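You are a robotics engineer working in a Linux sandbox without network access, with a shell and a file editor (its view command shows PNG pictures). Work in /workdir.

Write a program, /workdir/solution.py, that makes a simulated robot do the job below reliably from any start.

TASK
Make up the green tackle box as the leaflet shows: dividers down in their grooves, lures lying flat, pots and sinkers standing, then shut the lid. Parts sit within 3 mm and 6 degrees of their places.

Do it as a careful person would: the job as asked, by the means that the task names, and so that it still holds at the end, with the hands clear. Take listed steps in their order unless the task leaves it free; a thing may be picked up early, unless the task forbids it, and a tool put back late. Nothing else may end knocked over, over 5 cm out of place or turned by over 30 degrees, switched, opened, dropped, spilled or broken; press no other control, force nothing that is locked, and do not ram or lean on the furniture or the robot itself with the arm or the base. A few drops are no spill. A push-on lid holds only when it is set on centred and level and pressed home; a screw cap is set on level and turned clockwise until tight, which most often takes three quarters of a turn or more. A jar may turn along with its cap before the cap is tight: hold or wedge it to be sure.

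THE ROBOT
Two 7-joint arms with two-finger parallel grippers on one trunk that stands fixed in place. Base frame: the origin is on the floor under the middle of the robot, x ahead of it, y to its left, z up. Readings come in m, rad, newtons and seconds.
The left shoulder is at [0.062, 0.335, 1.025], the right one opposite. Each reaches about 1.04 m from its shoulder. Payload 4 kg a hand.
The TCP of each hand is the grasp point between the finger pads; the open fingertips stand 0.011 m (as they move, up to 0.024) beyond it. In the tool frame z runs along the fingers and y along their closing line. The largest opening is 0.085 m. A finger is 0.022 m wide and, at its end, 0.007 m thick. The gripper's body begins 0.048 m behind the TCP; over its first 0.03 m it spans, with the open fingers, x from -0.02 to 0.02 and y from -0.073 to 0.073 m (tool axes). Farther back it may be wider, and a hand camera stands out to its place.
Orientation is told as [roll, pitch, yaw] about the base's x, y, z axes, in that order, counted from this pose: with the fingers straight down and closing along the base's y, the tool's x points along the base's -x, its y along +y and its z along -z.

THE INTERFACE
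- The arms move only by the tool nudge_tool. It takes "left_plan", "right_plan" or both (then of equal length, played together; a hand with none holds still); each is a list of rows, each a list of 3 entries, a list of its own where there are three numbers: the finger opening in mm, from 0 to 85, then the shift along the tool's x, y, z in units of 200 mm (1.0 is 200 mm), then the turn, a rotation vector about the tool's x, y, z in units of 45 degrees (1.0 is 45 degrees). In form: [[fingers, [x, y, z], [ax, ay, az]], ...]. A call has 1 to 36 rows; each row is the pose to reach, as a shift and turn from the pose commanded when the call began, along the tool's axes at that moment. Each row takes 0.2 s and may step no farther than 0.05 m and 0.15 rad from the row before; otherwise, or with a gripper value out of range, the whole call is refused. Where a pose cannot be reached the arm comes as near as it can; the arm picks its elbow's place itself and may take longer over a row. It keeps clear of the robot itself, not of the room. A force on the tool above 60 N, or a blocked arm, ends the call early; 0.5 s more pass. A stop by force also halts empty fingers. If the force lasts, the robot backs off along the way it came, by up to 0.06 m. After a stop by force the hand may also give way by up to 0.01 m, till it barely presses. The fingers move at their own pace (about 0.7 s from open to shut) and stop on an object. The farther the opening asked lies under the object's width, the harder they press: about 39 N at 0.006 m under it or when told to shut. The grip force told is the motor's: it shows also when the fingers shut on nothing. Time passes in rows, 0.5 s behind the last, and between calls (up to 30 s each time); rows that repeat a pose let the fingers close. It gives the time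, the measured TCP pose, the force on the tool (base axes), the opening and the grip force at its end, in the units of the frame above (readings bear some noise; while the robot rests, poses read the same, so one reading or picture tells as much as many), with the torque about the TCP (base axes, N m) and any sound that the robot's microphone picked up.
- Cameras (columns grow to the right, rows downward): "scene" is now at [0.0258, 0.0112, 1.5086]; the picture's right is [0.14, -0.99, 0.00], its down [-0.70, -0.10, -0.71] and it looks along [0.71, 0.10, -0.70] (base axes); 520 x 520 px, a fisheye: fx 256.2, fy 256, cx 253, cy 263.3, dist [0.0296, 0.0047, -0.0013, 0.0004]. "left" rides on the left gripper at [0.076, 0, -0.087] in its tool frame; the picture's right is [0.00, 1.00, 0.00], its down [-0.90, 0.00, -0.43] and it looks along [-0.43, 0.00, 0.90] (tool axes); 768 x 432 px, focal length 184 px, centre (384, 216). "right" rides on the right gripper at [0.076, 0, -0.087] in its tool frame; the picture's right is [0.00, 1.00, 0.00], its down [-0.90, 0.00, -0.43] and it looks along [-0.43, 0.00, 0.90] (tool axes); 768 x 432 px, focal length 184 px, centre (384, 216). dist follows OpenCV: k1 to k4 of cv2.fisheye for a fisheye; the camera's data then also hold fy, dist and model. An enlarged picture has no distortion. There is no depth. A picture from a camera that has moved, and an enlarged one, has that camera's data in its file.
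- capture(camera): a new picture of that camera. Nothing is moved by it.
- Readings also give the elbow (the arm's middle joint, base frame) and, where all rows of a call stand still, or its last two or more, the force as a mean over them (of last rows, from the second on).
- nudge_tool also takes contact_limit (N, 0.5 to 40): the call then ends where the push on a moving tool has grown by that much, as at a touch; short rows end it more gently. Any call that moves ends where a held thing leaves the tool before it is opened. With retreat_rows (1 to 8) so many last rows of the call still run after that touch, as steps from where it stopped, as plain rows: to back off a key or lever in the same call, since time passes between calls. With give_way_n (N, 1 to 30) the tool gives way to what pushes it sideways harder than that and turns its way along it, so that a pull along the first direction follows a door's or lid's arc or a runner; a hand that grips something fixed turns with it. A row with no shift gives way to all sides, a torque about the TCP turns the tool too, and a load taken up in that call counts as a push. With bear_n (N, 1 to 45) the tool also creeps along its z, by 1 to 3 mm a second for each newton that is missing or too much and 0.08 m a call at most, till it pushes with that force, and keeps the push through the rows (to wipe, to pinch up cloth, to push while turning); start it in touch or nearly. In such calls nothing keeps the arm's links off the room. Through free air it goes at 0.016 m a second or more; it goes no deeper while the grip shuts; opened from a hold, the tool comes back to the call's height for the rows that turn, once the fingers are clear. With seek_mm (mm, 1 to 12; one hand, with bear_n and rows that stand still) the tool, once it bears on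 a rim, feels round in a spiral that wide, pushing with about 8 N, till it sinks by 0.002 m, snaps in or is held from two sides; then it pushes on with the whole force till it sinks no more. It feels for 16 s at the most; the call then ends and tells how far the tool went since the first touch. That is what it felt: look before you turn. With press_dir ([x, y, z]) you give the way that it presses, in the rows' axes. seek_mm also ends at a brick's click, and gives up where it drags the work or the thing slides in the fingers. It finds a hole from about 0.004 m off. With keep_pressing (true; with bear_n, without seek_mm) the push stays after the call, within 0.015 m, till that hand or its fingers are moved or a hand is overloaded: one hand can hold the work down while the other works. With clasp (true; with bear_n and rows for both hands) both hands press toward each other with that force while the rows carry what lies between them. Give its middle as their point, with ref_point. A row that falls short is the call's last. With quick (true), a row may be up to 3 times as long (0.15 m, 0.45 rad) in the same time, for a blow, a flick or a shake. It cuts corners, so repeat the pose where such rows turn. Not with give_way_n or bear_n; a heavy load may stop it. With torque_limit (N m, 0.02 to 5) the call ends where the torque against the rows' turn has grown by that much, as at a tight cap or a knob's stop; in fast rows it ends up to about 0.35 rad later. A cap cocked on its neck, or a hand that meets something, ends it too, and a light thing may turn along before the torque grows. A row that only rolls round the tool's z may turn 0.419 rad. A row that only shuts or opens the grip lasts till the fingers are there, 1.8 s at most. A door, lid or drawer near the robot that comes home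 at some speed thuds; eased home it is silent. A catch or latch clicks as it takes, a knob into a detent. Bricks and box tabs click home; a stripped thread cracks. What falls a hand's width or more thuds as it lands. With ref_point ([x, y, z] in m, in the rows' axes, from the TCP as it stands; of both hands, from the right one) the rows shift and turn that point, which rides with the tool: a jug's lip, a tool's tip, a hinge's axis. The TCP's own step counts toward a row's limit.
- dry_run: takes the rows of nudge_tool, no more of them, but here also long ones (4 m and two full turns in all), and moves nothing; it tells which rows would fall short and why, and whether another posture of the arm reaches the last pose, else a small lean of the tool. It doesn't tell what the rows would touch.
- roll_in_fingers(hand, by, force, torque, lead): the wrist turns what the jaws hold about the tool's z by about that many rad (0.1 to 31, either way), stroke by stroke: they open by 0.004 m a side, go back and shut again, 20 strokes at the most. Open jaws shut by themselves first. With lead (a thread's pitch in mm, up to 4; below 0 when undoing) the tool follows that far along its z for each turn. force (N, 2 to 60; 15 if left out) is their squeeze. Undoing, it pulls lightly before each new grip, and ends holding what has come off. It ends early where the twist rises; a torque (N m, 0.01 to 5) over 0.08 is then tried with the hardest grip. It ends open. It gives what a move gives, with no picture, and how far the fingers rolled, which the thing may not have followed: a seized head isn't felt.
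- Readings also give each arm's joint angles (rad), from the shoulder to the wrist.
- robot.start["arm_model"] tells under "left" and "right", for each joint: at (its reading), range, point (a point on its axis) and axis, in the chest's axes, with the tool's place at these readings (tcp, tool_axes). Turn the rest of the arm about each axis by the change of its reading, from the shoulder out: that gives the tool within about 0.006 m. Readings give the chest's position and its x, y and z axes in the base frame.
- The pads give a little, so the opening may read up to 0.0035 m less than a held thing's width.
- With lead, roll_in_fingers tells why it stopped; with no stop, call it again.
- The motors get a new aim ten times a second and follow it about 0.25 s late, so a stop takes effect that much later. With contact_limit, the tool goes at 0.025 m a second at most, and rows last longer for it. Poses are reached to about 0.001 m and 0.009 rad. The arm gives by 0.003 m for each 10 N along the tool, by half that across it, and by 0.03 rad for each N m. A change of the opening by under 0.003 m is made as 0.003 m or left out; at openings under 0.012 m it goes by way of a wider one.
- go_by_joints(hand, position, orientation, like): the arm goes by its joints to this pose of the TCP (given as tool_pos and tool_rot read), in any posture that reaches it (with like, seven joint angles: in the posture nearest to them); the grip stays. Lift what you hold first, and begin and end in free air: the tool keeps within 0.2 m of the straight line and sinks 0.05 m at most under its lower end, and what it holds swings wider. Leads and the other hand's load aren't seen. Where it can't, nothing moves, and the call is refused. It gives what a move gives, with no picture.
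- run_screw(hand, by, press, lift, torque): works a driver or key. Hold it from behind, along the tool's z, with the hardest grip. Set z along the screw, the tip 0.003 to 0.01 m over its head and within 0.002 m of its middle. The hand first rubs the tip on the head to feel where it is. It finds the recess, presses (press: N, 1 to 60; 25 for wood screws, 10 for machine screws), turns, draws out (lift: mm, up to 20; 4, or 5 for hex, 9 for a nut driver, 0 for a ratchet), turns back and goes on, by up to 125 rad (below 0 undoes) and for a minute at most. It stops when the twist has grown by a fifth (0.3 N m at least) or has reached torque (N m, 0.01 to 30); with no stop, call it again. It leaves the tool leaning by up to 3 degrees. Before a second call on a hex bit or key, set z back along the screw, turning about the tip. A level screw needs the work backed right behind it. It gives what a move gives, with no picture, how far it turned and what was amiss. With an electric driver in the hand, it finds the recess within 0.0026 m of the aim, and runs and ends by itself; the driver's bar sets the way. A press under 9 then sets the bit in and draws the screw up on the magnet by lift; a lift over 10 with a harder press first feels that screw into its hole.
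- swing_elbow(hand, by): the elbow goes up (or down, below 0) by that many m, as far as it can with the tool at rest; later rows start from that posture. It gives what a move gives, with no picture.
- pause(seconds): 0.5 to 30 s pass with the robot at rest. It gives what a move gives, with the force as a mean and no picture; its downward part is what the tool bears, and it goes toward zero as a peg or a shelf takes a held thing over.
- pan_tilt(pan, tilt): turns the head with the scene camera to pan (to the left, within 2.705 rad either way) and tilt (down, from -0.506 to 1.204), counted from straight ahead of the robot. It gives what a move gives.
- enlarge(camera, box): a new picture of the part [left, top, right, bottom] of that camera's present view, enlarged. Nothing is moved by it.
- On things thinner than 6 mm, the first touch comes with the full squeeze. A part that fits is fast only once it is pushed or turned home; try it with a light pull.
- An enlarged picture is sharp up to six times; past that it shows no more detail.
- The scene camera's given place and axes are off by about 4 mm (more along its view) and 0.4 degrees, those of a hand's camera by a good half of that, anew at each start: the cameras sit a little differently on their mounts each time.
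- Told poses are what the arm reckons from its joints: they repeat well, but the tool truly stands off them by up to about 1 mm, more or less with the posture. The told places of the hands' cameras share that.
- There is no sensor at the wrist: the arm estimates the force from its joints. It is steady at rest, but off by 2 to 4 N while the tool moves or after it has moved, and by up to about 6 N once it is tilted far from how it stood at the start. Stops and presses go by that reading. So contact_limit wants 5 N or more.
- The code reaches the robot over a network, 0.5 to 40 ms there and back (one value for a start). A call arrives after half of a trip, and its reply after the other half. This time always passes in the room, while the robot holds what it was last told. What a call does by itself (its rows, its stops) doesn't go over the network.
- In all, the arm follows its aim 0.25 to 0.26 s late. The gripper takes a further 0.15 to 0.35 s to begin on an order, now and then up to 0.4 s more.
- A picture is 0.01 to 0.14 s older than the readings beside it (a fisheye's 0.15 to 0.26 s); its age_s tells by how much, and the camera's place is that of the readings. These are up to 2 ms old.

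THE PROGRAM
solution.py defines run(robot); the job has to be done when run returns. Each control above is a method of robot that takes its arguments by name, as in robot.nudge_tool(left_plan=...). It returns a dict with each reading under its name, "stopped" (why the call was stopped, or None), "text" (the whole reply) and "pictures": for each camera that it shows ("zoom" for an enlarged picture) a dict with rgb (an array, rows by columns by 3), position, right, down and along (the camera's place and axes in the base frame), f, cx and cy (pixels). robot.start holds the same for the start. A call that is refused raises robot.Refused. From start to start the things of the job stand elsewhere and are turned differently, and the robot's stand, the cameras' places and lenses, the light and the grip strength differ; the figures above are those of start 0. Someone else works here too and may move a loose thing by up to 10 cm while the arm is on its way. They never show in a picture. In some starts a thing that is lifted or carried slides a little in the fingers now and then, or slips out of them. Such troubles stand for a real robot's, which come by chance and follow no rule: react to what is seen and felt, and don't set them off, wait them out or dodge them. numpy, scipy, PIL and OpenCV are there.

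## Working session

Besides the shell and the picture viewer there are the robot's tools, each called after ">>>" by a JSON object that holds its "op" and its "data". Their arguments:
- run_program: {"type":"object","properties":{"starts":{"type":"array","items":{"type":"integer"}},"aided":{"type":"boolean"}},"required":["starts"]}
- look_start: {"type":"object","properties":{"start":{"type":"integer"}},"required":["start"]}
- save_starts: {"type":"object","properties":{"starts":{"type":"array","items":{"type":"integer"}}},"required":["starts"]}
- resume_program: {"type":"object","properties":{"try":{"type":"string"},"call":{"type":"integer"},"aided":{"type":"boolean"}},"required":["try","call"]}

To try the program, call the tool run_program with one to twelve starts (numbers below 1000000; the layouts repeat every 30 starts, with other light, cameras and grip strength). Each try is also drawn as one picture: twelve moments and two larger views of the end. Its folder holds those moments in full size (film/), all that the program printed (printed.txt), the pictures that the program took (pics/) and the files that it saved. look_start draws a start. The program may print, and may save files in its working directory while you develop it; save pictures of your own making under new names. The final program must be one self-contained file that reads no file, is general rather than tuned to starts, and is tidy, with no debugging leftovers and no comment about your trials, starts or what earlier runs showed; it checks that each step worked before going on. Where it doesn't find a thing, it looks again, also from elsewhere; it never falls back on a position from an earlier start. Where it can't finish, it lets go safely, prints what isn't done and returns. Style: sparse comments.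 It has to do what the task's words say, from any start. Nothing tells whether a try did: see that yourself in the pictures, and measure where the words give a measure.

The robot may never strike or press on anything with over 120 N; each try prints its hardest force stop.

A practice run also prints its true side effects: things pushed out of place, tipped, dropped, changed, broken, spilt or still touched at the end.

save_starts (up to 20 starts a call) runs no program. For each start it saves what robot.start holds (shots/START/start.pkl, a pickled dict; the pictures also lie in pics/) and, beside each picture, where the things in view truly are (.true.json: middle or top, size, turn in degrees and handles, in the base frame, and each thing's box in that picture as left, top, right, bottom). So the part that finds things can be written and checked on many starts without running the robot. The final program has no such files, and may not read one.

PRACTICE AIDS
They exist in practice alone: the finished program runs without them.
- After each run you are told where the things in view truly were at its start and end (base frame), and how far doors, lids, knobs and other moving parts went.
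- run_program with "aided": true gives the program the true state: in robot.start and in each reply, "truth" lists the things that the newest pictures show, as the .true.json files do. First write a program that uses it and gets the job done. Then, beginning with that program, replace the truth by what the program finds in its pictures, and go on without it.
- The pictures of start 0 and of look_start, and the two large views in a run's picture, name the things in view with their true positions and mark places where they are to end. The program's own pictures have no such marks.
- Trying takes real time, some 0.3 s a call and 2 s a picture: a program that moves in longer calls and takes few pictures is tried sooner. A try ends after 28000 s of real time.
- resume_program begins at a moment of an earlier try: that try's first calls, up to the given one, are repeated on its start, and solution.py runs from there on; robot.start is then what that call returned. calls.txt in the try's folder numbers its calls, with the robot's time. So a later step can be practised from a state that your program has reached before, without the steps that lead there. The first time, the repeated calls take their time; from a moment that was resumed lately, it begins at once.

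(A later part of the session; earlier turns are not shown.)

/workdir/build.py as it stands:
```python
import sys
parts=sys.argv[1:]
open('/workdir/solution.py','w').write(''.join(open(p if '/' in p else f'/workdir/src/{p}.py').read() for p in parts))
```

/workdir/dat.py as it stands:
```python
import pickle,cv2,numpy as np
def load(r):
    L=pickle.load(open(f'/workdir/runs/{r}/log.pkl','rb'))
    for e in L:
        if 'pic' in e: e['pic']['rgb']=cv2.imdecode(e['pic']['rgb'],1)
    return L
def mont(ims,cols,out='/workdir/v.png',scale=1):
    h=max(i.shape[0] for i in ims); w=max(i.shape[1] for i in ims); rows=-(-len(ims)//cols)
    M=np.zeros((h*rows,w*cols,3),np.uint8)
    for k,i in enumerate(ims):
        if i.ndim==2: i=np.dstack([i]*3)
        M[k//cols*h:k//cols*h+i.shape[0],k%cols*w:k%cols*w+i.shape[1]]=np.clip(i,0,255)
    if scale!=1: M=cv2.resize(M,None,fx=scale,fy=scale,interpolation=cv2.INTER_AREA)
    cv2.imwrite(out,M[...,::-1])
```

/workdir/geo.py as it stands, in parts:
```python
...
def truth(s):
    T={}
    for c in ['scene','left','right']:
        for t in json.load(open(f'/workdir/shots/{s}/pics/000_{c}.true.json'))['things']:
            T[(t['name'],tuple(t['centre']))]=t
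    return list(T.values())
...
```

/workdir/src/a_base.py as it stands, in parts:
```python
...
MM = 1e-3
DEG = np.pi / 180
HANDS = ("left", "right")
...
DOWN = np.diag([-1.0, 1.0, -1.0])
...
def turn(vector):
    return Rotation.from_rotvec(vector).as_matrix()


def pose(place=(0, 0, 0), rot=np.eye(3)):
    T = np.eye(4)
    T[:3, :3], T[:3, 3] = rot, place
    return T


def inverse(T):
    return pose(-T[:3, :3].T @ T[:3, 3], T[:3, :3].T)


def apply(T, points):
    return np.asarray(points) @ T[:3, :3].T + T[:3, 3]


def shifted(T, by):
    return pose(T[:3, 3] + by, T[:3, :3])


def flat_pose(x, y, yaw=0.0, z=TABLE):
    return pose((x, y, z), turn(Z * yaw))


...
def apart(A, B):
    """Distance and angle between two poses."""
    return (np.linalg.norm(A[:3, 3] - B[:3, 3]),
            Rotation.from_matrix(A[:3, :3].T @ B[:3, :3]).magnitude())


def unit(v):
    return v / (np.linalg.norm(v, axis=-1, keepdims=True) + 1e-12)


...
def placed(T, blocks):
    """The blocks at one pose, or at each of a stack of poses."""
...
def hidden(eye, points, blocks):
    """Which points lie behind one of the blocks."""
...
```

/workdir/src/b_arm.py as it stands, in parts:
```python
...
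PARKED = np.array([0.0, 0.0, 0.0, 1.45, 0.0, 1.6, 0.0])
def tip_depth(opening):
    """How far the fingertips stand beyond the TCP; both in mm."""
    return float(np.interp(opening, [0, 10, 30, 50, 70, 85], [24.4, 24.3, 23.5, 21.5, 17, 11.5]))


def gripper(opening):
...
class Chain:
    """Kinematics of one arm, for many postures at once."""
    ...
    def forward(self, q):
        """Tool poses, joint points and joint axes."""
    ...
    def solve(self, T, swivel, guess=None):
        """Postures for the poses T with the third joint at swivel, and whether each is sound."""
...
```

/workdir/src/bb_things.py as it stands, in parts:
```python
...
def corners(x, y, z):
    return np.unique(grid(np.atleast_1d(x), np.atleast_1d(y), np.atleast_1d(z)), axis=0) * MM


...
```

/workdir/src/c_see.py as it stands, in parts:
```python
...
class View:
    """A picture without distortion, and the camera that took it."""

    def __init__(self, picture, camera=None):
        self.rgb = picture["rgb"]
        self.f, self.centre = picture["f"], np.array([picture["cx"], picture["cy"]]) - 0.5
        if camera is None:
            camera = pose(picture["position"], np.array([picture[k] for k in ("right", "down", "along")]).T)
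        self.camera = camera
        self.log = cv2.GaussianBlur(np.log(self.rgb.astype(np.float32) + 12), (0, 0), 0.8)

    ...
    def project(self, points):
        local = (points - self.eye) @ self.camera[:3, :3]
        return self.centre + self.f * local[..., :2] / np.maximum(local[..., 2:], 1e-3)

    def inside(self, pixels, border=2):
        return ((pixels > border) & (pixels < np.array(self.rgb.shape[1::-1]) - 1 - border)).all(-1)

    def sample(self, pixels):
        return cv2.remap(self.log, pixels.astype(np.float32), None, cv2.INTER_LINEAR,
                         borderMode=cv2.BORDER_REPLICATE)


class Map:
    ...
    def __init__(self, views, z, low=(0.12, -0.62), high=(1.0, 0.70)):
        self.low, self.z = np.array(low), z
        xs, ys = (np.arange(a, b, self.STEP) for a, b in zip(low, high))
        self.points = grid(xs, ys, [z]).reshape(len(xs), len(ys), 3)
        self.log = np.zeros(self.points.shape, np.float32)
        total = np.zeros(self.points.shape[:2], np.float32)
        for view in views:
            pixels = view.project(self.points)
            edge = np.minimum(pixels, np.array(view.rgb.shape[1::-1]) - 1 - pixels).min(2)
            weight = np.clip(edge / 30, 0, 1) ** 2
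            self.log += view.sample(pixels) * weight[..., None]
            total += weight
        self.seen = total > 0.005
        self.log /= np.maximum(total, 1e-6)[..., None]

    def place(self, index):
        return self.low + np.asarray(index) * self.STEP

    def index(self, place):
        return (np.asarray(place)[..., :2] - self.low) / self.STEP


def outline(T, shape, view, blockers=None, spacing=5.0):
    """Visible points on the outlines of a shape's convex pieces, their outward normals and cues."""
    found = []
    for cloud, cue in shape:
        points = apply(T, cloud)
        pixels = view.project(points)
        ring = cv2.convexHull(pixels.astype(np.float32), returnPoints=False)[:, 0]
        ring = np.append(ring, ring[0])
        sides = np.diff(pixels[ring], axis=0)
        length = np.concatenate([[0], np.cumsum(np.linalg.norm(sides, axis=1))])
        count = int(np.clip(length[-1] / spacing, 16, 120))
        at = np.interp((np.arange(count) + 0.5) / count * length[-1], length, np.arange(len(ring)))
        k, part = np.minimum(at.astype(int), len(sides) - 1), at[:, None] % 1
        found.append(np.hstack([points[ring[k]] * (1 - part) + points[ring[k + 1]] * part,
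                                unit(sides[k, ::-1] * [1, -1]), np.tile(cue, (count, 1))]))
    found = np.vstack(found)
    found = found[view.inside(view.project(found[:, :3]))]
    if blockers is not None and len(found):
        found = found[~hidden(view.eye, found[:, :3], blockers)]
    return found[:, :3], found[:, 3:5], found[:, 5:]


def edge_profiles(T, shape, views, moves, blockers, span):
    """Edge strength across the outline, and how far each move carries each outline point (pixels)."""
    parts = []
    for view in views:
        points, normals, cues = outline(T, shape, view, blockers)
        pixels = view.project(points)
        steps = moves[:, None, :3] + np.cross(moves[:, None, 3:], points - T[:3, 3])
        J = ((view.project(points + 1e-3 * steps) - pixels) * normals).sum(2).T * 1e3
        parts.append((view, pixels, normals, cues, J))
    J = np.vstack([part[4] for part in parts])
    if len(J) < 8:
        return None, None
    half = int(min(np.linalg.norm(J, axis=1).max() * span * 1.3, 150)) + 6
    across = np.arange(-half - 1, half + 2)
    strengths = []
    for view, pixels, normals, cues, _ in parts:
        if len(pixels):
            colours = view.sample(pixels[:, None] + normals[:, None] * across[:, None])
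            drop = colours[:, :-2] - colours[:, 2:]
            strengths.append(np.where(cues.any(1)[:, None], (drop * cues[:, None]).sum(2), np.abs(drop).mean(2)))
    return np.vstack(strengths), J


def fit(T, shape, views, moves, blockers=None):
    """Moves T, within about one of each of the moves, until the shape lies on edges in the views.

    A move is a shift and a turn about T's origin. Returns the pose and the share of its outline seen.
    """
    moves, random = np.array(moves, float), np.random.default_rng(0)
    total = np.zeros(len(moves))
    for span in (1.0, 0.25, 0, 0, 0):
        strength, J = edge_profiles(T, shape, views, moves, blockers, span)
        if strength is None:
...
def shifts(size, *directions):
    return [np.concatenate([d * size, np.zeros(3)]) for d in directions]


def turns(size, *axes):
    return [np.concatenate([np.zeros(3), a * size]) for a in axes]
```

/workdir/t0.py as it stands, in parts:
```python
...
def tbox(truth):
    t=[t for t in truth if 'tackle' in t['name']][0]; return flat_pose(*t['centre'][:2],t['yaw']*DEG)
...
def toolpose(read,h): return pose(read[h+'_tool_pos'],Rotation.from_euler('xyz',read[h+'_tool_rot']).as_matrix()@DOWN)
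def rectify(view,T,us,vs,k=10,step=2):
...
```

View /workdir/v.png

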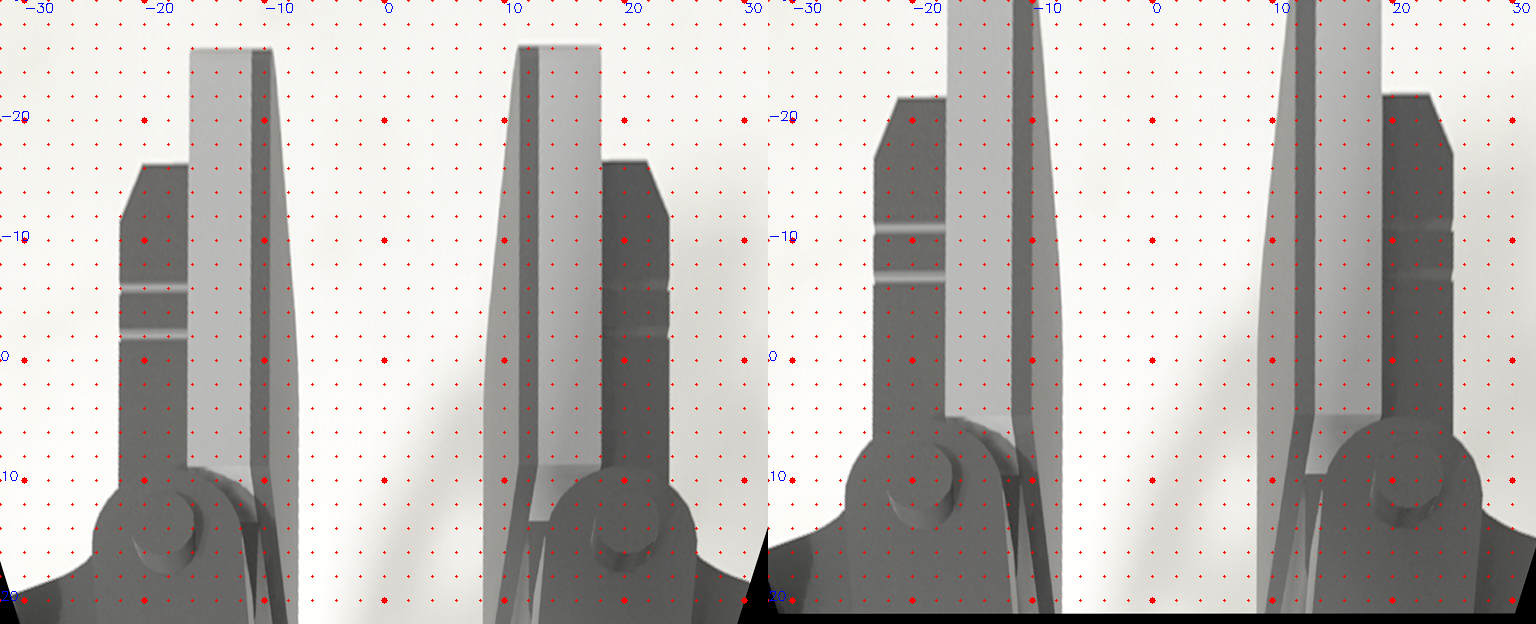

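```bash
cd /workdir && cat > cal1.py <<'E'
from t0 import *
from scipy.optimize import least_squares
runs=sorted(os.path.basename(r) for r in glob.glob('runs/01[23]_*'))
names=['Ay','By','Cy','Dy','Ez','Fz','Gz','Hy','tip85','w85']
p0=np.array([1.5,6.6,0,13.5,-5.0,-1.5,-37.5,11.6,11.5,0])
def lines(p,w):
    Ay,By,Cy,Dy,Ez,Fz,Gz,Hy,t85,w85=p; tip=t85 if w>50 else tip_depth(w); w=w/2+(w85 if w>50 else 0)
    Ls=[[(11,Ay,-33),(11,Ay,-5)],[(11,By,-32),(11,By,-13)],[(-11,Cy,-28),(-11,Cy,-7)],[(7.5,Dy,-30),(7.5,Dy,-12)],
        [(7.5,9.5,Ez),(7.5,11,Ez)],[(11,0.6,Fz),(11,6,Fz)],[(11,0.3,Gz),(11,4,Gz)],[(7.5,Hy+0.3,-5.8),(7.5,Hy+1.7,-9.2)]]
    return np.array([(np.array(l)+[0,w,tip])*[1,s,1]*MM for s in(-1,1) for l in Ls])
cams=[]
for r in runs:
    L=load(r)
    for h in HANDS:
        es=[e for e in L if e['tag']=='fingers '+h]; V=[]
        for e in es:
            v=View(e['pic']); v.camera=inverse(toolpose(e['read'],h))@v.camera; v.w=e['read'][h+'_width']/MM; V.append(v)
        cams.append(V)
def measure(p):
    obs=[];Ts=[]
    for V in cams:
        T=np.eye(4)
        for it in range(2):
            for v in V[::-1]:
                T,q=fit(T,[(l,ANY) for l in lines(p,v.w)],[v],shifts(6*MM/(1+4*it+2*(v is V[0])),X,Y,Z)+turns(0.3*DEG,X,Y,Z))
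        Ts.append(T); o=[]
        for vi,v in enumerate(V):
            for k,l in enumerate(lines(p,v.w)):
                u=v.project(apply(T,l)); n=unit(u[1]-u[0])[::-1]*[1,-1]
                for a in ((0.2,0.8) if np.linalg.norm(u[1]-u[0])>60 else (0.5,)):
                    c=u[0]+(u[1]-u[0])*a; ts=np.linspace(-0.18,0.18,9) if a!=0.5 else np.linspace(-0.4,0.4,9)
                    px=c+ts[:,None,None]*(u[1]-u[0])+np.arange(-6,7)[None,:,None]*n
                    if not v.inside(px).all(): continue
                    I=v.sample(px).mean(0); g=np.abs(I[2:]-I[:-2]).mean(1); j=g[1:-1].argmax()+1
                    if g[j]<0.04 or g[j]<g[j-1] or g[j]<g[j+1]: continue
                    m=j-5+(g[j+1]-g[j-1])/(4*g[j]-2*g[j-1]-2*g[j+1]); o.append((vi,k,*(c+m*n)))
        obs.append(np.array(o))
    return obs,Ts
def res(x,obs,parts=False):
    p=x[:10]; out=[(p-p0)/np.array([1,1,.1,1,1,1,.05,1,1,.2])]; ks=[]
    for c,(V,o) in enumerate(zip(cams,obs)):
        y=x[10+7*c:17+7*c]; E=pose(y[:3]*MM,turn(y[3:6]*DEG)); out.append(y/np.array([2,2,2,.2,.2,.2,FS]))
        for vi,v in enumerate(V):
            oo=o[o[:,0]==vi]; l=lines(p,v.w)[oo[:,1].astype(int)]
            loc=apply(inverse(v.camera@E),l); u=v.centre+v.f*(1+y[6]/100)*loc[...,:2]/loc[...,2:]
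            n=unit(u[:,1]-u[:,0])[:,::-1]*[1,-1]; r=((oo[:,2:]-u[:,0])*n).sum(1); out.append(r/0.3); ks+=[(vi,int(k),x_) for k,x_ in zip(oo[:,1],r)]
    return np.array(ks) if parts else np.concatenate(out)
FS=1.0
p=p0.copy()
for rnd in range(2):
    obs,Ts=measure(p); x=list(p)
    for V,T in zip(cams,Ts):
        E=inverse(V[0].camera)@inverse(T)@V[0].camera; x+=list(E[:3,3]/MM)+list(Rotation.from_matrix(E[:3,:3]).as_rotvec()/DEG)+[0]
    s=least_squares(res,np.array(x),args=(obs,),loss='soft_l1',f_scale=2,max_nfev=12); p=s.x[:10]
    print(dict(zip(names,p.round(2))))
Y_=s.x[10:].reshape(-1,7); print(Y_.round(2)[:10]); print('mean',Y_.mean(0).round(2),'sd',Y_.std(0).round(2))
ks=res(s.x,obs,True)
for vi in (0,1): print([(k,len(r),float(np.median(r).round(2)),float((1.5*np.median(abs(r-np.median(r)))).round(2))) for k in range(16) for r in [ks[(ks[:,0]==vi)&(ks[:,1]==k),2]] if len(r)])
E
time python cal1.py
```

```text
{'Ay': np.float64(1.7), 'By': np.float64(6.8), 'Cy': np.float64(0.13), 'Dy': np.float64(13.57), 'Ez': np.float64(-4.83), 'Fz': np.float64(-1.13), 'Gz': np.float64(-37.59), 'Hy': np.float64(11.65), 'tip85': np.float64(10.68), 'w85': np.float64(0.24)}
{'Ay': np.float64(1.73), 'By': np.float64(6.85), 'Cy': np.float64(0.14), 'Dy': np.float64(13.63), 'Ez': np.float64(-4.79), 'Fz': np.float64(-1.02), 'Gz': np.float64(-37.52), 'Hy': np.float64(11.71), 'tip85': np.float64(10.49), 'w85': np.float64(0.31)}
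[[-0.86  1.93  1.08 -0.01  0.05  0.25  0.36]
 [ 1.31  0.98  0.94  0.66  0.11 -0.14 -0.59]
 [-0.07  2.39 -0.49  0.35 -0.34  0.24  0.5 ]
 [ 0.11 -4.77  3.67 -0.25  0.16  0.4  -0.43]
 [-0.87 -0.84  1.19 -0.03  0.01  0.02 -1.06]
 [-0.06 -2.67  3.05 -0.14  0.12  0.1   0.46]
 [ 1.38  1.16  0.72  0.01  0.11 -0.05 -1.52]
 [ 0.92 -3.25  4.04  0.11  0.23  0.09  0.9 ]
 [ 0.75 -1.06 -0.37 -0.21  0.09 -0.16  0.98]
 [ 2.29  0.92  4.3   0.1   0.4  -0.23 -2.69]]
mean [ 0.21 -0.48  1.72  0.13  0.07  0.02 -0.25] sd [1.43 1.79 2.59 0.27 0.21 0.16 1.28]
[(0, 48, 0.09, 0.33), (1, 44, 0.23, 0.27), (2, 46, 0.11, 0.48), (3, 21, -1.19, 0.56), (4, 24, -0.1, 0.4), (5, 24, -0.17, 0.41), (6, 11, 0.16, 0.85), (7, 24, 0.68, 0.69), (8, 47, -0.13, 0.22), (9, 43, -0.29, 0.32), (10, 48, -0.02, 0.36), (11, 22, 1.44, 0.36), (12, 24, 0.21, 0.41), (13, 24, -0.07, 0.67), (14, 16, 0.24, 0.83), (15, 24, -0.68, 0.43)]
[(0, 48, -0.05, 0.46), (1, 48, -0.15, 0.42), (2, 30, -0.03, 0.4), (3, 48, 0.1, 0.35), (4, 23, 0.11, 0.23), (5, 23, 0.02, 0.28), (6, 6, 0.09, 0.17), (7, 24, -0.21, 0.15), (8, 48, 0.07, 0.42), (9, 48, 0.12, 0.33), (10, 30, 0.08, 0.39), (11, 48, -0.17, 0.34), (12, 23, -0.04, 0.25), (13, 24, -0.05, 0.53), (14, 4, -3.45, 2.48), (15, 24, 0.3, 0.22)]
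real	0m36.591s
user	0m49.504s
sys	0m1.274s
```

```bash
cd /workdir && cat > src/d_rig.py <<'E'


# ---------------------------------------------------------------- the robot

class Trouble(Exception):
    """A step didn't go as planned."""


def finger_lines(opening):
    """Sharp edges of both fingers, in the tool's frame."""
    lines = np.array([[(11, 1.7, -33), (11, 1.7, -5)], [(11, 6.8, -32), (11, 6.8, -13)],
                      [(-11, 0.1, -28), (-11, 0.1, -7)], [(7.5, 9.5, -4.8), (7.5, 11, -4.8)],
                      [(11, 0.6, -1), (11, 6, -1)]]) + [0, opening / 2, tip_depth(opening)]
    return [(line * [1, s, 1] * MM, ANY) for s in (-1, 1) for line in lines]


class Rig:
    """Moves the arms and takes pictures."""

    def __init__(self, robot):
        self.robot, self.now = robot, robot.start
        self.chains = {hand: Chain(robot.start, hand) for hand in HANDS}
        self.asked = {hand: min(85.0, self.width(hand)) for hand in HANDS}
        self.mounts = {hand: inverse(self.tool(hand)) @ View(robot.start["pictures"][hand]).camera for hand in HANDS}
        self.zoom = dict.fromkeys(HANDS, 1.0)
        self.head = None

    def tool(self, hand):
        return pose(self.now[hand + "_tool_pos"],
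                    Rotation.from_euler("xyz", self.now[hand + "_tool_rot"]).as_matrix() @ DOWN)

    def joints(self, hand):
        return np.array(self.now[hand + "_joint angles"])

    def width(self, hand):
        return self.now[hand + "_width"] / MM

    def eye(self, hand):
        return (self.tool(hand) @ self.mounts[hand])[:3, 3]

    def follow(self, hand, poses, **options):
        """One row for each pose; returns why the call was stopped, if it was."""
        steps = inverse(self.tool(hand)) @ np.array(poses)
        rows = [[float(self.asked[hand]), (step[:3, 3] / 0.2).tolist(),
                 (Rotation.from_matrix(step[:3, :3]).as_rotvec() / (45 * DEG)).tolist()] for step in steps]
        self.now = self.robot.nudge_tool(**{hand + "_plan": rows}, **options)
        return self.now["stopped"]

    def slide(self, hand, T, stride=0.02, **options):
        start = self.tool(hand)
        way, spin = T[:3, 3] - start[:3, 3], Rotation.from_matrix(T[:3, :3] @ start[:3, :3].T).as_rotvec()
        rows = int(min(36, 1 + max(np.linalg.norm(way) / stride, np.linalg.norm(spin) / 0.12)))
        return self.follow(hand, [pose(start[:3, 3] + way * s, turn(spin * s) @ start[:3, :3])
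                                  for s in np.arange(1, rows + 1) / rows], **options)

    def settle(self, hand, T, within=0.3 * MM):
        """Slides to T and works off what friction in the joints leaves over."""
        for _ in range(5):
            miss = apply(self.tool(hand), Z * 0.024) - apply(T, Z * 0.024)
            if np.linalg.norm(miss * [1, 1, 0.5]) < within and apart(self.tool(hand), T)[1] < 0.5 * DEG:
                return
            if self.slide(hand, T):
                raise Trouble(self.now["stopped"])
        if apart(self.tool(hand), T)[0] > 2 * MM:
            raise Trouble("the arm falls short")

    def grip(self, hand, opening):
        self.asked[hand] = opening
        self.follow(hand, [self.tool(hand)])
        return self.width(hand)

    def swing(self, hand, q):
        T = self.chains[hand].forward(q)[0][0]
        try:
            self.now = self.robot.go_by_joints(
                hand=hand, position=T[:3, 3].tolist(), like=q.tolist(),
                orientation=Rotation.from_matrix(T[:3, :3] @ DOWN).as_euler("xyz").tolist())
        except self.robot.Refused as refusal:
            raise Trouble(str(refusal))
        if self.now["stopped"]:
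            raise Trouble(self.now["stopped"])

    def look(self, hand, points):
        """The hand camera's picture of the part of its view that holds the points."""
        camera = self.tool(hand) @ self.mounts[hand]
        local = apply(inverse(camera), points)
        size = np.array([768, 432])
        pixels = np.clip(size / 2 + 183.5 * local[:, :2] / np.maximum(local[:, 2:], 0.01), 0, size)
        half = size * np.clip((np.ptp(pixels, axis=0) / size).max() / 2, 1 / 12, 0.49)
        middle = np.clip((pixels.min(0) + pixels.max(0)) / 2, half, size - half)
        reply = self.robot.enlarge(camera=hand, box=np.rint([middle - half, middle + half]).astype(int).ravel().tolist())
        view = View(reply["pictures"]["zoom"], camera)
        view.f *= self.zoom[hand]
        return view

    def overlook(self, place, half):
        """The scene camera's picture of what lies round a place."""
        if self.head is None:
            self.now = self.robot.pan_tilt(pan=0.0, tilt=0.9)
            self.head = self.robot.capture(camera="scene")["pictures"]["scene"]
        head = self.head
        x, y, z = (np.dot(place - head["position"], head[k]) for k in ("right", "down", "along"))
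        angle = np.arctan2(np.hypot(x, y), z)
        middle = [head["cx"], head["cy"]] + unit(np.array([x, y])) * head["f"] * angle * (1 + head["dist"][0] * angle ** 2)
        box = np.clip(np.rint([middle - half, middle + half]), 0, len(head["rgb"]))
        return View(self.robot.enlarge(camera="scene", box=box.astype(int).ravel().tolist())["pictures"]["zoom"])
E
cat > exp/dev.py <<'E'


import pickle
LOG = []
class Spy:
    """dev only: keeps pictures with readings and truth"""
    def __init__(s, robot):
        s.r = robot; s.start = robot.start; s.Refused = robot.Refused; s.last = robot.start; s.tag = ''; s.truth = robot.start.get('truth'); s.n = 0
    def __getattr__(s, name):
        def call(**kw):
            r = getattr(s.r, name)(**kw); s.n += 1
            if r.get('truth'): s.truth = r['truth']
            if name in ('enlarge', 'capture'):
                p = dict(list(r['pictures'].values())[0]); p['rgb'] = cv2.imencode('.png', p['rgb'])[1]
                f = sys._getframe(1); chain = []
                while f and len(chain) < 4: chain.append(f.f_code.co_name); f = f.f_back
                LOG.append(dict(pic=p, cam=kw['camera'], tag=s.tag, by=chain[1:], n=s.n, read={k: v for k, v in s.last.items() if k not in ('pictures', 'text', 'truth', 'arm_model')}, truth=r.get('truth')))
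            else:
                s.last = r
                extra = [l for l in r['text'].split('\n') if not l.startswith(('t:', 'left', 'right', 'chest', 'head', 'truth'))]
                if extra: print('   [%d %.0fs] %s' % (s.n, r['t'], ' | '.join(extra)[:200]))
            return r
        return call
    def save(s): pickle.dump(LOG, open('log.pkl', 'wb'))
    def things(s, name): return [t for t in s.truth if name in t['name']]
import sys
E
cat > exp/cal.py <<'E'

def run(robot):
    robot=Spy(robot); rig=Rig(robot)
    t=robot.things('tackle')[0]; B=flat_pose(*t['centre'][:2],t['yaw']*DEG)
    def go(h,T):
        c=rig.chains[h]; sw=np.arange(-0.6,0.7,0.2); q,ok=c.solve(np.tile(T,(len(sw),1,1)),sw)
        rig.swing(h,q[np.argmin(abs(sw)+10*~ok+5*np.maximum(0,abs(q[:,6])-1.9))])
    def park(h):
        q=PARKED.copy(); q[6]=np.clip(rig.joints(h)[6],-1.6,1.6); rig.swing(h,q)
    for h in HANDS: park(h)
    pts=apply(B,corners((-135,135),(-70,70),RIM))
    for h in HANDS:
        for w in (85,50,20):
            rig.grip(h,w); robot.tag='fingers'; rig.look(h,apply(rig.tool(h),corners((-11,11),(-w/2-22,w/2+22),(-20,30))))
        rig.grip(h,85)
        T=B@pose((0,0.0,0.26),turn(Z*90*DEG)@DOWN); go(h,T)
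        robot.tag='box'; rig.look(h,pts)
        for a in (-70,70):
            rig.slide(h,T@pose(rot=turn(Z*a*DEG))); rig.look(h,pts)
        rig.slide(h,T)
        for dz in (0.09,0.16):
            rig.slide(h,shifted(T,-Z*dz)); rig.look(h,pts)
        rig.slide(h,T); park(h)
    robot.save()
E
python build.py a_base b_arm bb_things c_see d_rig exp/dev.py exp/cal.py
```

```text
(no output)
```

>>> {"op": "run_program", "data": {"starts": [9,18,39,48], "aided": true}}

```text
start 9: the program ran to its end; ended at 65 s after 42 calls; force stops 0; side effects: none; picture: runs/014_start9/film.png
truly, at the start (base frame, m): green tackle box middle [0.575, 0.03, 0.757], turned -90.0 degrees; box divider middle [0.408, 0.437, 0.761], turned -80.0 degrees; box divider middle [0.414, 0.403, 0.761], turned -80.0 degrees; box divider middle [0.42, 0.37, 0.761], turned -80.0 degrees; box divider middle [0.426, 0.336, 0.761], turned -80.0 degrees; box divider middle [0.432, 0.303, 0.761], turned -80.0 degrees; box divider middle [0.438, 0.269, 0.761], turned -80.0 degrees; green minnow lure middle [0.576, 0.495, 0.748], turned 66.0 degrees; white popper lure middle [0.541, 0.401, 0.748], turned 142.0 degrees; orange crank lure middle [0.635, 0.229, 0.748], turned -82.0 degrees; yellow shot pot middle [0.462, 0.045, 0.753], turned 35.0 degrees; blue swivel pot middle [0.503, -0.162, 0.753], turned 29.0 degrees; red bead pot middle [0.474, -0.301, 0.753], turned -140.0 degrees; bell sinker middle [0.46, -0.022, 0.753], turned 89.0 degrees; bell sinker middle [0.575, -0.155, 0.753], turned 149.0 degrees; bell sinker middle [0.554, -0.334, 0.753], turned 72.0 degrees
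truly, at the end (base frame, m): green tackle box middle [0.575, 0.03, 0.757], turned -90.0 degrees; box divider middle [0.408, 0.437, 0.761], turned -80.0 degrees; box divider middle [0.414, 0.403, 0.761], turned -80.0 degrees; box divider middle [0.42, 0.37, 0.761], turned -80.0 degrees; box divider middle [0.426, 0.336, 0.761], turned -80.0 degrees; box divider middle [0.432, 0.303, 0.761], turned -80.0 degrees; box divider middle [0.438, 0.269, 0.761], turned -80.0 degrees; green minnow lure middle [0.576, 0.495, 0.748], turned 66.0 degrees; white popper lure middle [0.541, 0.401, 0.748], turned 142.0 degrees; orange crank lure middle [0.635, 0.229, 0.748], turned -82.0 degrees; yellow shot pot middle [0.462, 0.045, 0.753], turned 35.0 degrees; blue swivel pot middle [0.503, -0.162, 0.753], turned 29.0 degrees; red bead pot middle [0.474, -0.301, 0.753], turned -140.0 degrees; bell sinker middle [0.46, -0.022, 0.753], turned 89.0 degrees; bell sinker middle [0.575, -0.155, 0.753], turned 149.0 degrees; bell sinker middle [0.554, -0.334, 0.753], turned 72.0 degrees

start 18: the program ran to its end; ended at 62 s after 42 calls; force stops 0; side effects: none; picture: runs/014_start18/film.png
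truly, at the start (base frame, m): green tackle box middle [0.517, -0.046, 0.757], turned -94.0 degrees; box divider middle [0.373, 0.369, 0.761], turned -63.0 degrees; box divider middle [0.388, 0.339, 0.761], turned -63.0 degrees; box divider middle [0.404, 0.308, 0.761], turned -63.0 degrees; box divider middle [0.419, 0.278, 0.761], turned -63.0 degrees; box divider middle [0.434, 0.247, 0.761], turned -63.0 degrees; box divider middle [0.449, 0.217, 0.761], turned -63.0 degrees; green minnow lure middle [0.349, 0.009, 0.748], turned -81.0 degrees; white popper lure middle [0.618, 0.44, 0.748], turned 139.0 degrees; orange crank lure middle [0.353, 0.427, 0.748], turned -176.0 degrees; yellow shot pot middle [0.389, -0.189, 0.753], turned -144.0 degrees; blue swivel pot middle [0.45, -0.369, 0.753], turned -29.0 degrees; red bead pot middle [0.335, -0.381, 0.753], turned -44.0 degrees; bell sinker middle [0.416, 0.01, 0.753], turned 62.0 degrees; bell sinker middle [0.299, -0.085, 0.753], turned -94.0 degrees; bell sinker middle [0.559, -0.219, 0.753], turned 40.0 degrees
truly, at the end (base frame, m): green tackle box middle [0.517, -0.046, 0.757], turned -94.0 degrees; box divider middle [0.373, 0.369, 0.761], turned -63.0 degrees; box divider middle [0.388, 0.339, 0.761], turned -63.0 degrees; box divider middle [0.404, 0.308, 0.761], turned -63.0 degrees; box divider middle [0.419, 0.278, 0.761], turned -63.0 degrees; box divider middle [0.434, 0.247, 0.761], turned -63.0 degrees; box divider middle [0.449, 0.217, 0.761], turned -63.0 degrees; green minnow lure middle [0.349, 0.009, 0.748], turned -81.0 degrees; white popper lure middle [0.618, 0.44, 0.748], turned 139.0 degrees; orange crank lure middle [0.353, 0.427, 0.748], turned -176.0 degrees; yellow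 shot pot middle [0.389, -0.189, 0.753], turned -144.0 degrees; blue swivel pot middle [0.45, -0.369, 0.753], turned -29.0 degrees; red bead pot middle [0.335, -0.381, 0.753], turned -44.0 degrees; bell sinker middle [0.416, 0.01, 0.753], turned 62.0 degrees; bell sinker middle [0.299, -0.085, 0.753], turned -94.0 degrees; bell sinker middle [0.559, -0.219, 0.753], turned 40.0 degrees

start 39: the program ran to its end; ended at 64 s after 42 calls; force stops 0; side effects: none; picture: runs/014_start39/film.png
truly, at the start (base frame, m): green tackle box middle [0.575, 0.029, 0.757], turned -90.0 degrees; box divider middle [0.408, 0.436, 0.761], turned -80.0 degrees; box divider middle [0.414, 0.403, 0.761], turned -80.0 degrees; box divider middle [0.42, 0.369, 0.761], turned -80.0 degrees; box divider middle [0.426, 0.336, 0.761], turned -80.0 degrees; box divider middle [0.432, 0.302, 0.761], turned -80.0 degrees; box divider middle [0.438, 0.269, 0.761], turned -80.0 degrees; green minnow lure middle [0.576, 0.495, 0.748], turned 66.0 degrees; white popper lure middle [0.542, 0.401, 0.748], turned 142.0 degrees; orange crank lure middle [0.635, 0.229, 0.748], turned -82.0 degrees; yellow shot pot middle [0.462, 0.045, 0.753], turned 35.0 degrees; blue swivel pot middle [0.503, -0.163, 0.753], turned 29.0 degrees; red bead pot middle [0.474, -0.302, 0.753], turned -140.0 degrees; bell sinker middle [0.46, -0.022, 0.753], turned 89.0 degrees; bell sinker middle [0.575, -0.156, 0.753], turned 149.0 degrees; bell sinker middle [0.554, -0.334, 0.753], turned 72.0 degrees
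truly, at the end (base frame, m): green tackle box middle [0.575, 0.029, 0.757], turned -90.0 degrees; box divider middle [0.408, 0.436, 0.761], turned -80.0 degrees; box divider middle [0.414, 0.403, 0.761], turned -80.0 degrees; box divider middle [0.42, 0.369, 0.761], turned -80.0 degrees; box divider middle [0.426, 0.336, 0.761], turned -80.0 degrees; box divider middle [0.432, 0.302, 0.761], turned -80.0 degrees; box divider middle [0.438, 0.269, 0.761], turned -80.0 degrees; green minnow lure middle [0.576, 0.495, 0.748], turned 66.0 degrees; white popper lure middle [0.542, 0.401, 0.748], turned 142.0 degrees; orange crank lure middle [0.635, 0.229, 0.748], turned -82.0 degrees; yellow shot pot middle [0.462, 0.045, 0.753], turned 35.0 degrees; blue swivel pot middle [0.503, -0.163, 0.753], turned 29.0 degrees; red bead pot middle [0.474, -0.302, 0.753], turned -140.0 degrees; bell sinker middle [0.46, -0.022, 0.753], turned 89.0 degrees; bell sinker middle [0.575, -0.156, 0.753], turned 149.0 degrees; bell sinker middle [0.554, -0.334, 0.753], turned 72.0 degrees

start 48: the program ran to its end; ended at 64 s after 42 calls; force stops 0; side effects: none; picture: runs/014_start48/film.png
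truly, at the start (base frame, m): green tackle box middle [0.517, -0.046, 0.757], turned -94.0 degrees; box divider middle [0.373, 0.369, 0.761], turned -63.0 degrees; box divider middle [0.388, 0.339, 0.761], turned -63.0 degrees; box divider middle [0.404, 0.308, 0.761], turned -63.0 degrees; box divider middle [0.419, 0.278, 0.761], turned -63.0 degrees; box divider middle [0.434, 0.247, 0.761], turned -63.0 degrees; box divider middle [0.449, 0.217, 0.761], turned -63.0 degrees; green minnow lure middle [0.349, 0.009, 0.748], turned -81.0 degrees; white popper lure middle [0.618, 0.44, 0.748], turned 139.0 degrees; orange crank lure middle [0.353, 0.427, 0.748], turned -176.0 degrees; yellow shot pot middle [0.389, -0.189, 0.753], turned -144.0 degrees; blue swivel pot middle [0.45, -0.369, 0.753], turned -29.0 degrees; red bead pot middle [0.335, -0.381, 0.753], turned -44.0 degrees; bell sinker middle [0.416, 0.01, 0.753], turned 62.0 degrees; bell sinker middle [0.299, -0.085, 0.753], turned -94.0 degrees; bell sinker middle [0.559, -0.219, 0.753], turned 40.0 degrees
truly, at the end (base frame, m): green tackle box middle [0.517, -0.046, 0.757], turned -94.0 degrees; box divider middle [0.373, 0.369, 0.761], turned -63.0 degrees; box divider middle [0.388, 0.339, 0.761], turned -63.0 degrees; box divider middle [0.404, 0.308, 0.761], turned -63.0 degrees; box divider middle [0.419, 0.278, 0.761], turned -63.0 degrees; box divider middle [0.434, 0.247, 0.761], turned -63.0 degrees; box divider middle [0.449, 0.217, 0.761], turned -63.0 degrees; green minnow lure middle [0.349, 0.009, 0.748], turned -81.0 degrees; white popper lure middle [0.618, 0.44, 0.748], turned 139.0 degrees; orange crank lure middle [0.353, 0.427, 0.748], turned -176.0 degrees; yellow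 shot pot middle [0.389, -0.189, 0.753], turned -144.0 degrees; blue swivel pot middle [0.45, -0.369, 0.753], turned -29.0 degrees; red bead pot middle [0.335, -0.381, 0.753], turned -44.0 degrees; bell sinker middle [0.416, 0.01, 0.753], turned 62.0 degrees; bell sinker middle [0.299, -0.085, 0.753], turned -94.0 degrees; bell sinker middle [0.559, -0.219, 0.753], turned 40.0 degrees
```

```bash
cd /workdir && cat > cal2.py <<'E'
from t0 import *
from scipy.optimize import least_squares
def edges(T,shape,v,blockers=None):
    P,N,C=outline(T,shape,v,blockers); u=v.project(P); ac=np.arange(-5,6)
    I=v.sample(u[:,None]+N[:,None]*ac[:,None]); d=I[:,:-2]-I[:,2:]
    g=np.where(C.any(1)[:,None],(d*C[:,None]).sum(2),abs(d).mean(2)); j=g[:,1:-1].argmax(1)+1; r=np.arange(len(P))
    a,b,c=g[r,j-1],g[r,j],g[r,j+1]; ok=(b>0.05)&(b>=a)&(b>=c); m=j-4+(c-a)/np.maximum(4*b-2*a-2*c,1e-6)
    return apply(inverse(T),P)[ok],N[ok],(u+m[:,None]*N)[ok]
def E(y): return pose(y[:3]*MM,turn(y[3:6]*DEG))
def rs(v,cam,s,P,N,U):
    loc=apply(inverse(cam),P); return ((v.centre+v.f*(1+s/100)*loc[:,:2]/loc[:,2:]-U)*N).sum(1)
data=[]
for r in sorted(glob.glob('runs/014_*')):
    L=load(os.path.basename(r))
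    for h in HANDS:
        F=[];Bx=[];Tf=np.eye(4)
        for e in [e for e in L if e['cam']==h][::-1]:
            v=View(e['pic']); Tt=toolpose(e['read'],h); M=inverse(Tt)@v.camera; w=e['read'][h+'_width']/MM
            if e['tag']=='box':
                T0=tbox(e['truth']); bl=placed(Tt,gripper(85))
                T,q=fit(T0,BOX_SHAPE,[v],shifts(8*MM,X,Y,Z)+turns(2*DEG,Z)+turns(0.3*DEG,X,Y),bl)
                Bx.append((v,Tt,edges(T,BOX_SHAPE,v,bl)))
            else:
                v.camera=M
                T,q=fit(Tf,finger_lines(w),[v],shifts(6*MM if not F else 2*MM,X,Y,Z)+turns(0.3*DEG,X,Y,Z)); Tf=T
                F.append((v,w,edges(T,finger_lines(w),v)))
        data.append((r[-7:],h,M,T0,F,Bx))
def rbox(y,b,d):
    _,_,M,T0,F,Bx=d
    return np.concatenate([rs(v,Tt@M@E(y),y[6],apply(T0@E(b),P),N,U) for v,Tt,(P,N,U) in Bx])
pr=np.array([2,2,2,.25,.25,.25,2])
out=[]
for d in data:
    s=least_squares(lambda x:np.r_[rbox(x[:7],x[7:],d)/1.5,x[:7]/pr,x[7:]/[9,9,9,.1,.1,3]],np.zeros(13),loss='soft_l1',f_scale=0.5)
    y=s.x[:7]; M=d[2]
    print(d[0],d[1],'cam',y.round(2),'box',s.x[7:].round(2),'rms',np.median(abs(rbox(y,s.x[7:],d))).round(2))
    for v,w,(P,N,U) in d[4]:
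        f=least_squares(lambda t:np.r_[rs(v,M@E(y),y[6],P+t*MM,N,U),0],np.zeros(3),loss='soft_l1',f_scale=0.5); print('      w',round(w,1),f.x.round(2),np.median(abs(f.fun)).round(2),end='')
    print()
pickle.dump(data,open('cal2.pkl','wb'))
E
time python cal2.py
```

```text
start18 left cam [ -1.48 -10.84  24.38  -0.09   0.23   0.07  -0.21] box [  0.38  -0.21 -26.65   0.01   0.09   0.17] rms 0.25
      w 20.5 [-1.04  0.11 26.34] 0.26      w 50.5 [-0.47  0.09 24.72] 0.22      w 85.1 [ 0.01  0.09 23.9 ] 0.32
start18 right cam [ 3.25 -2.86  4.19  0.01 -0.33  0.1   0.17] box [-0.2  -0.36 -8.45  0.03 -0.2   0.02] rms 0.36
      w 20.1 [0.23 0.53 6.82] 0.22      w 50.5 [-0.05  0.51  6.52] 0.14      w 85.1 [0.5  0.48 5.62] 0.17
start39 left cam [ 1.52 -1.27 -0.66  0.16  0.13  0.02  0.31] box [-0.49 -0.33 -1.81 -0.1   0.01  0.15] rms 0.27
      w 20.4 [-0.73  0.39  0.26] 0.33      w 50.4 [-0.35  0.4  -1.12] 0.41      w 85.3 [-0.13  0.42 -1.49] 0.58
start39 right cam [ -2.59   9.98 -23.21   0.     0.73  -1.62   0.17] box [ 0.14 -0.36 22.2  -0.03 -0.01  1.79] rms 0.24
      w 20.4 [ -0.94  -0.08 -22.8 ] 0.71      w 50.4 [ -0.43   0.23 -24.05] 0.85      w 85.3 [ -0.15   0.83 -26.52] 0.83
start48 left cam [-0.3   4.41  0.41  0.04  0.03  0.36  0.13] box [ 0.37  0.08  8.66 -0.02  0.08 -0.17] rms 0.2
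      w 20.5 [-0.91 -0.1  -9.48] 0.54      w 50.6 [ -0.49  -0.17 -10.85] 0.43      w 85.1 [  0.09  -0.3  -11.84] 0.51
start48 right cam [ -3.61  19.39 -42.41   0.08   0.15   0.54  -0.04] box [ 1.16  0.2  46.64  0.19  0.15 -0.25] rms 0.36
      w 19.8 [  0.28  -1.38 -49.37] 0.72      w 49.9 [  0.1   -1.49 -49.71] 0.58      w 85.1 [ -0.03  -1.73 -48.91] 0.32
_start9 left cam [  0.42   6.96 -27.69   0.06   0.07  -0.63  -0.05] box [ 0.31 -0.38 24.04  0.01  0.06  0.48] rms 0.21
      w 20.4 [ -0.6    0.15 -24.83] 0.35      w 50.3 [ -0.01   0.23 -26.52] 0.28      w 85.2 [  0.2    0.33 -26.86] 0.18
_start9 right cam [-0.91 -0.32  0.86 -0.26 -0.02  0.13 -0.22] box [ 0.76 -0.74  2.65 -0.   -0.02  0.08] rms 0.32
      w 20.1 [-0.39  0.38 -4.3 ] 0.2      w 50.0 [-0.06  0.37 -5.61] 0.23      w 85.2 [-0.18  0.39 -5.37] 0.12
real	0m7.310s
user	0m11.699s
sys	0m1.376s
```

```bash
cd /workdir
cat > cal3.py <<'E'
from t0 import *
from scipy.optimize import least_squares
src=open('cal2.py').read(); exec(src[src.index('def edges'):src.index('data=[]')])
data=pickle.load(open('cal2.pkl','rb'))
# per line: offsets in y and z; per opening: tip and half-width offsets
def which(P,w):
    Ls=[l for l,_ in finger_lines(w)]; d=[]
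    for l in Ls:
        t=np.clip(((P-l[0])@unit(l[1]-l[0])),0,np.linalg.norm(l[1]-l[0])); d.append(np.linalg.norm(P-l[0]-t[:,None]*unit(l[1]-l[0]),axis=1))
    return np.argmin(d,0)%5
K=[[which(P,w) for v,w,(P,N,U) in d[4]] for d in data]
def res(x,split=False):
    g=x[:12]; out=[g/np.array([1,1,1,1,1, .3,1,1, .05,1,1, .3])]; fr=[]
    for c,d in enumerate(data):
        y=x[12+12*c:18+12*c]; b=x[18+12*c:24+12*c]; _,_,M,T0,F,Bx=d
        out+=[y/[2,2,2,.25,.25,.25],b/[9,9,.6,.1,.1,3]]
        for v,Tt,(P,N,U) in Bx:
            r=rs(v,Tt@M@E(y),0,apply(T0@E(b),P),N,U); out.append(r/np.sqrt(1+(r/0.7)**2)/4)
        for i,(v,w,(P,N,U)) in enumerate(F):
            k=K[c][i]; s=np.sign(P[:,1]); Q=P.copy()
            Q[:,1]+=s*(np.where(k<3,g[k],0)+g[8+i])*MM; Q[:,2]+=(np.where(k>=3,g[k],0)+g[5+i])*MM; Q[:,0]+=np.where(k==2,g[11],0)*MM
            r=rs(v,M@E(y),0,Q,N,U); out.append(r/np.sqrt(1+(r/0.7)**2)/1.5); fr.append(np.median(abs(r)))
    return np.array(fr) if split else np.concatenate(out)
s=least_squares(res,np.zeros(12+12*len(data)),max_nfev=25)
print('line offs',s.x[:5].round(2),'tip 20/50/85',s.x[5:8].round(2),'halfwidth',s.x[8:11].round(2),'farx',s.x[11].round(2))
print(s.x[12:].reshape(-1,12).round(2)); print(res(s.x,True).reshape(-1,3).round(2).T)
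pickle.dump(s.x,open('cal3.pkl','wb'))
E
time python cal3.py
```

```text
line offs [-0.17 -0.18 -0.11 -1.82 -1.89] tip 20/50/85 [-0.12 -0.87 -0.9 ] halfwidth [-0.    0.02  0.18] farx 0.07
[[-1.54  0.68 -0.21 -0.03  0.22  0.04  0.65 -0.36 -0.01 -0.01  0.04  0.2 ]
 [ 2.4   1.43 -3.22  0.14 -0.18  0.03  0.03 -0.45  0.22 -0.   -0.01  0.1 ]
 [ 0.99 -0.95 -1.26  0.1   0.2   0.03 -0.34 -0.3  -0.41 -0.    0.    0.16]
 [-0.41  0.05 -2.83 -0.05 -0.01 -0.08  0.24 -0.39 -0.07  0.01 -0.    0.08]
 [-0.57  0.53  8.39  0.04  0.15  0.02  0.35 -0.05  0.04  0.01  0.05  0.19]
 [-2.08 -0.75  0.03  0.07 -0.02 -0.05  0.64  0.24 -0.38  0.03 -0.01  0.22]
 [ 0.66 -3.18 -5.84  0.08 -0.04 -0.28  0.21 -0.23 -0.07 -0.01  0.    0.08]
 [-1.25 -1.44  3.13 -0.18  0.02  0.15  0.86 -0.79 -0.34 -0.02 -0.01  0.08]]
[[0.2  0.94 0.27 0.14 0.19 0.65 0.18 0.41]
 [0.12 0.31 0.34 0.17 0.19 0.38 0.21 0.43]
 [0.3  0.11 0.26 0.14 0.6  0.43 0.21 0.22]]
real	0m25.803s
user	0m33.693s
sys	0m1.067s
```

```bash
cd /workdir && python - <<'E'
import re
s=open('src/b_arm.py').read()
s=s.replace("[24.4, 24.3, 23.5, 21.5, 17, 11.5]","[24.4, 24.3, 23.4, 20.9, 16.3, 10.7]"); open('src/b_arm.py','w').write(s)
s=open('src/d_rig.py').read()
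a=s.index("    lines = np.array"); b=s.index("    return [(line")
s=s[:a]+'''    lines = np.array([[(11, 1.6, -33), (11, 1.6, -6)], [(11, 6.7, -32), (11, 6.7, -14)],
                      [(-11, 0.1, -28), (-11, 0.1, -7)], [(7.5, 9.2, -6.7), (7.5, 11, -6.7)],
                      [(11, 0.6, -3), (11, 6, -3)]]) + [0, opening / 2, tip_depth(opening)]
'''+s[b:]
s=s.replace("        self.zoom = dict.fromkeys(HANDS, 1.0)\n","")
s=s.replace('''        view = View(reply["pictures"]["zoom"], camera)
        view.f *= self.zoom[hand]
        return view
''','''        return View(reply["pictures"]["zoom"], camera, placed(self.tool(hand), gripper(self.width(hand))))
''')
open('src/d_rig.py','w').write(s)
s=open('src/c_see.py').read()
s=s.replace('''    def __init__(self, picture, camera=None):
        self.rgb = picture["rgb"]
''','''    def __init__(self, picture, camera=None, blockers=()):
        self.rgb, self.blockers = picture["rgb"], np.reshape(blockers, (-1, 16))
''')
s=s.replace("def outline(T, shape, view, blockers=None, spacing=5.0):","def outline(T, shape, view, blockers=(), spacing=5.0):")
s=s.replace('''    if blockers is not None and len(found):
        found = found[~hidden(view.eye, found[:, :3], blockers)]
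''','''    found = found[~hidden(view.eye, found[:, :3], np.vstack([view.blockers, *blockers]))]
''')
s=s.replace("def edge_profiles(T, shape, views, moves, blockers, span):","def edge_profiles(T, sights, moves, blockers, span):").replace("    for view in views:\n        points, normals","    for view, shape in sights:\n        points, normals")
s=s.replace("def fit(T, shape, views, moves, blockers=None):","def fit(T, sights, moves, blockers=()):").replace("edge_profiles(T, shape, views, moves","edge_profiles(T, sights, moves")
s=s.replace("until the shape lies on edges in the views.","until each (view, shape) of sights agrees.")
open('src/c_see.py','w').write(s)
s=open('t0.py').read().replace("blockers=None","blockers=()"); open('t0.py','w').write(s)
E
cat > t1.py <<'E'
from t0 import *
ref=pickle.load(open('cal3.pkl','rb'))[12:].reshape(-1,12); c=0
def E(y): return pose(y[:3]*MM,turn(y[3:6]*DEG))
def cal(es,h):
    S=[]
    for e in es:
        v=View(e['pic']); v.camera=inverse(toolpose(e['read'],h))@v.camera; S.append((v,finger_lines(e['read'][h+'_width']/MM)))
    M=S[0][0].camera; mv=shifts(7*MM,M[:3,0],M[:3,1])+shifts(12*MM,M[:3,2])
    T,q=fit(np.eye(4),S,mv); T,q=fit(T,S,list(np.array(mv)/5)+turns(0.1*DEG,X,Y)+turns(0.4*DEG,Z))
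    return M,T,q,S
for r in sorted(glob.glob('runs/014_*')):
    L=load(os.path.basename(r))
    for h in HANDS:
        es=[e for e in L if e['cam']==h and e['tag']=='fingers']
        M,T,q,S=cal([es[0],es[2]],h); A=inverse(T)@M; Bm=M@E(ref[c]); c+=1
        D=A@inverse(Bm); pts=np.array([[0,0,.04],[0,0,.08],[0,.1,.06]])
        print(r[-7:],h,round(q,2),((apply(D,pts)-pts)/MM).round(2).tolist())
qs=[]
for r in sorted(glob.glob('runs/01[23]_*')):
    L=load(os.path.basename(r))
    for h in HANDS:
        M,T,q,S=cal([e for e in L if e['tag']=='fingers '+h],h); qs.append(q)
print(np.round(qs,2))
E
python t1.py
```

```text
start18 left 0.91 [[0.03, -0.12, 0.06], [0.12, -0.25, 0.06], [-0.1, -0.18, 0.38]]
start18 right 0.91 [[-0.31, 0.06, 0.37], [-0.4, 0.13, 0.37], [-0.23, 0.08, 0.19]]
start39 left 0.91 [[0.05, -0.28, -0.16], [0.03, -0.38, -0.16], [0.14, -0.33, 0.08]]
start39 right 0.91 [[0.15, 0.02, -0.13], [0.23, 0.04, -0.13], [0.22, 0.03, -0.2]]
start48 left 0.9 [[-0.05, -0.11, 0.17], [0.04, -0.2, 0.18], [-0.09, -0.16, 0.38]]
start48 right 0.9 [[-0.31, -0.14, 0.17], [-0.43, -0.13, 0.17], [-0.26, -0.13, 0.13]]
_start9 left 0.94 [[0.04, 0.06, -0.08], [0.03, 0.13, -0.08], [0.12, 0.09, -0.24]]
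_start9 right 0.91 [[0.1, -0.09, -0.09], [0.19, -0.09, -0.09], [0.17, -0.09, -0.09]]
[0.87 0.9  0.93 0.9  0.89 0.91 0.88 0.9  0.93 0.89 0.91 0.9  0.94 0.89 0.92 0.88 0.88 0.91 0.94 0.91 0.9  0.9  0.91 0.89]
```

```bash
cd /workdir
cat > t1.py <<'E'
from t0 import *
ims=[]
L=load('013_start6'); tr=L[1]['truth']
V=[View(e['pic']) for e in L if e['tag']=='tile']
tr=geo.truth(6)
for t in tr:
    if 'lure' in t['name']:
        T=flat_pose(*t['centre'][:2],t['yaw']*DEG,0.748); v=max(V,key=lambda v:-np.abs(v.project(T[:3,3])-260).max())
        ims.append(rectify(v,T@pose(rot=np.diag([1,-1,-1.])),(-50,50),(-25,25),k=6,step=10))
L6=pickle.load(open('runs/006_start14/log.pkl','rb'))
L5=pickle.load(open('runs/005_start1/log.pkl','rb'))
for p in (L6[11],L6[12],L6[13],L5[12],L5[14],L6[10]): ims.append(cv2.resize(p['rgb'],(600,338)))
mont(ims,3)
E
python t1.py
```

```text
(no output)
```

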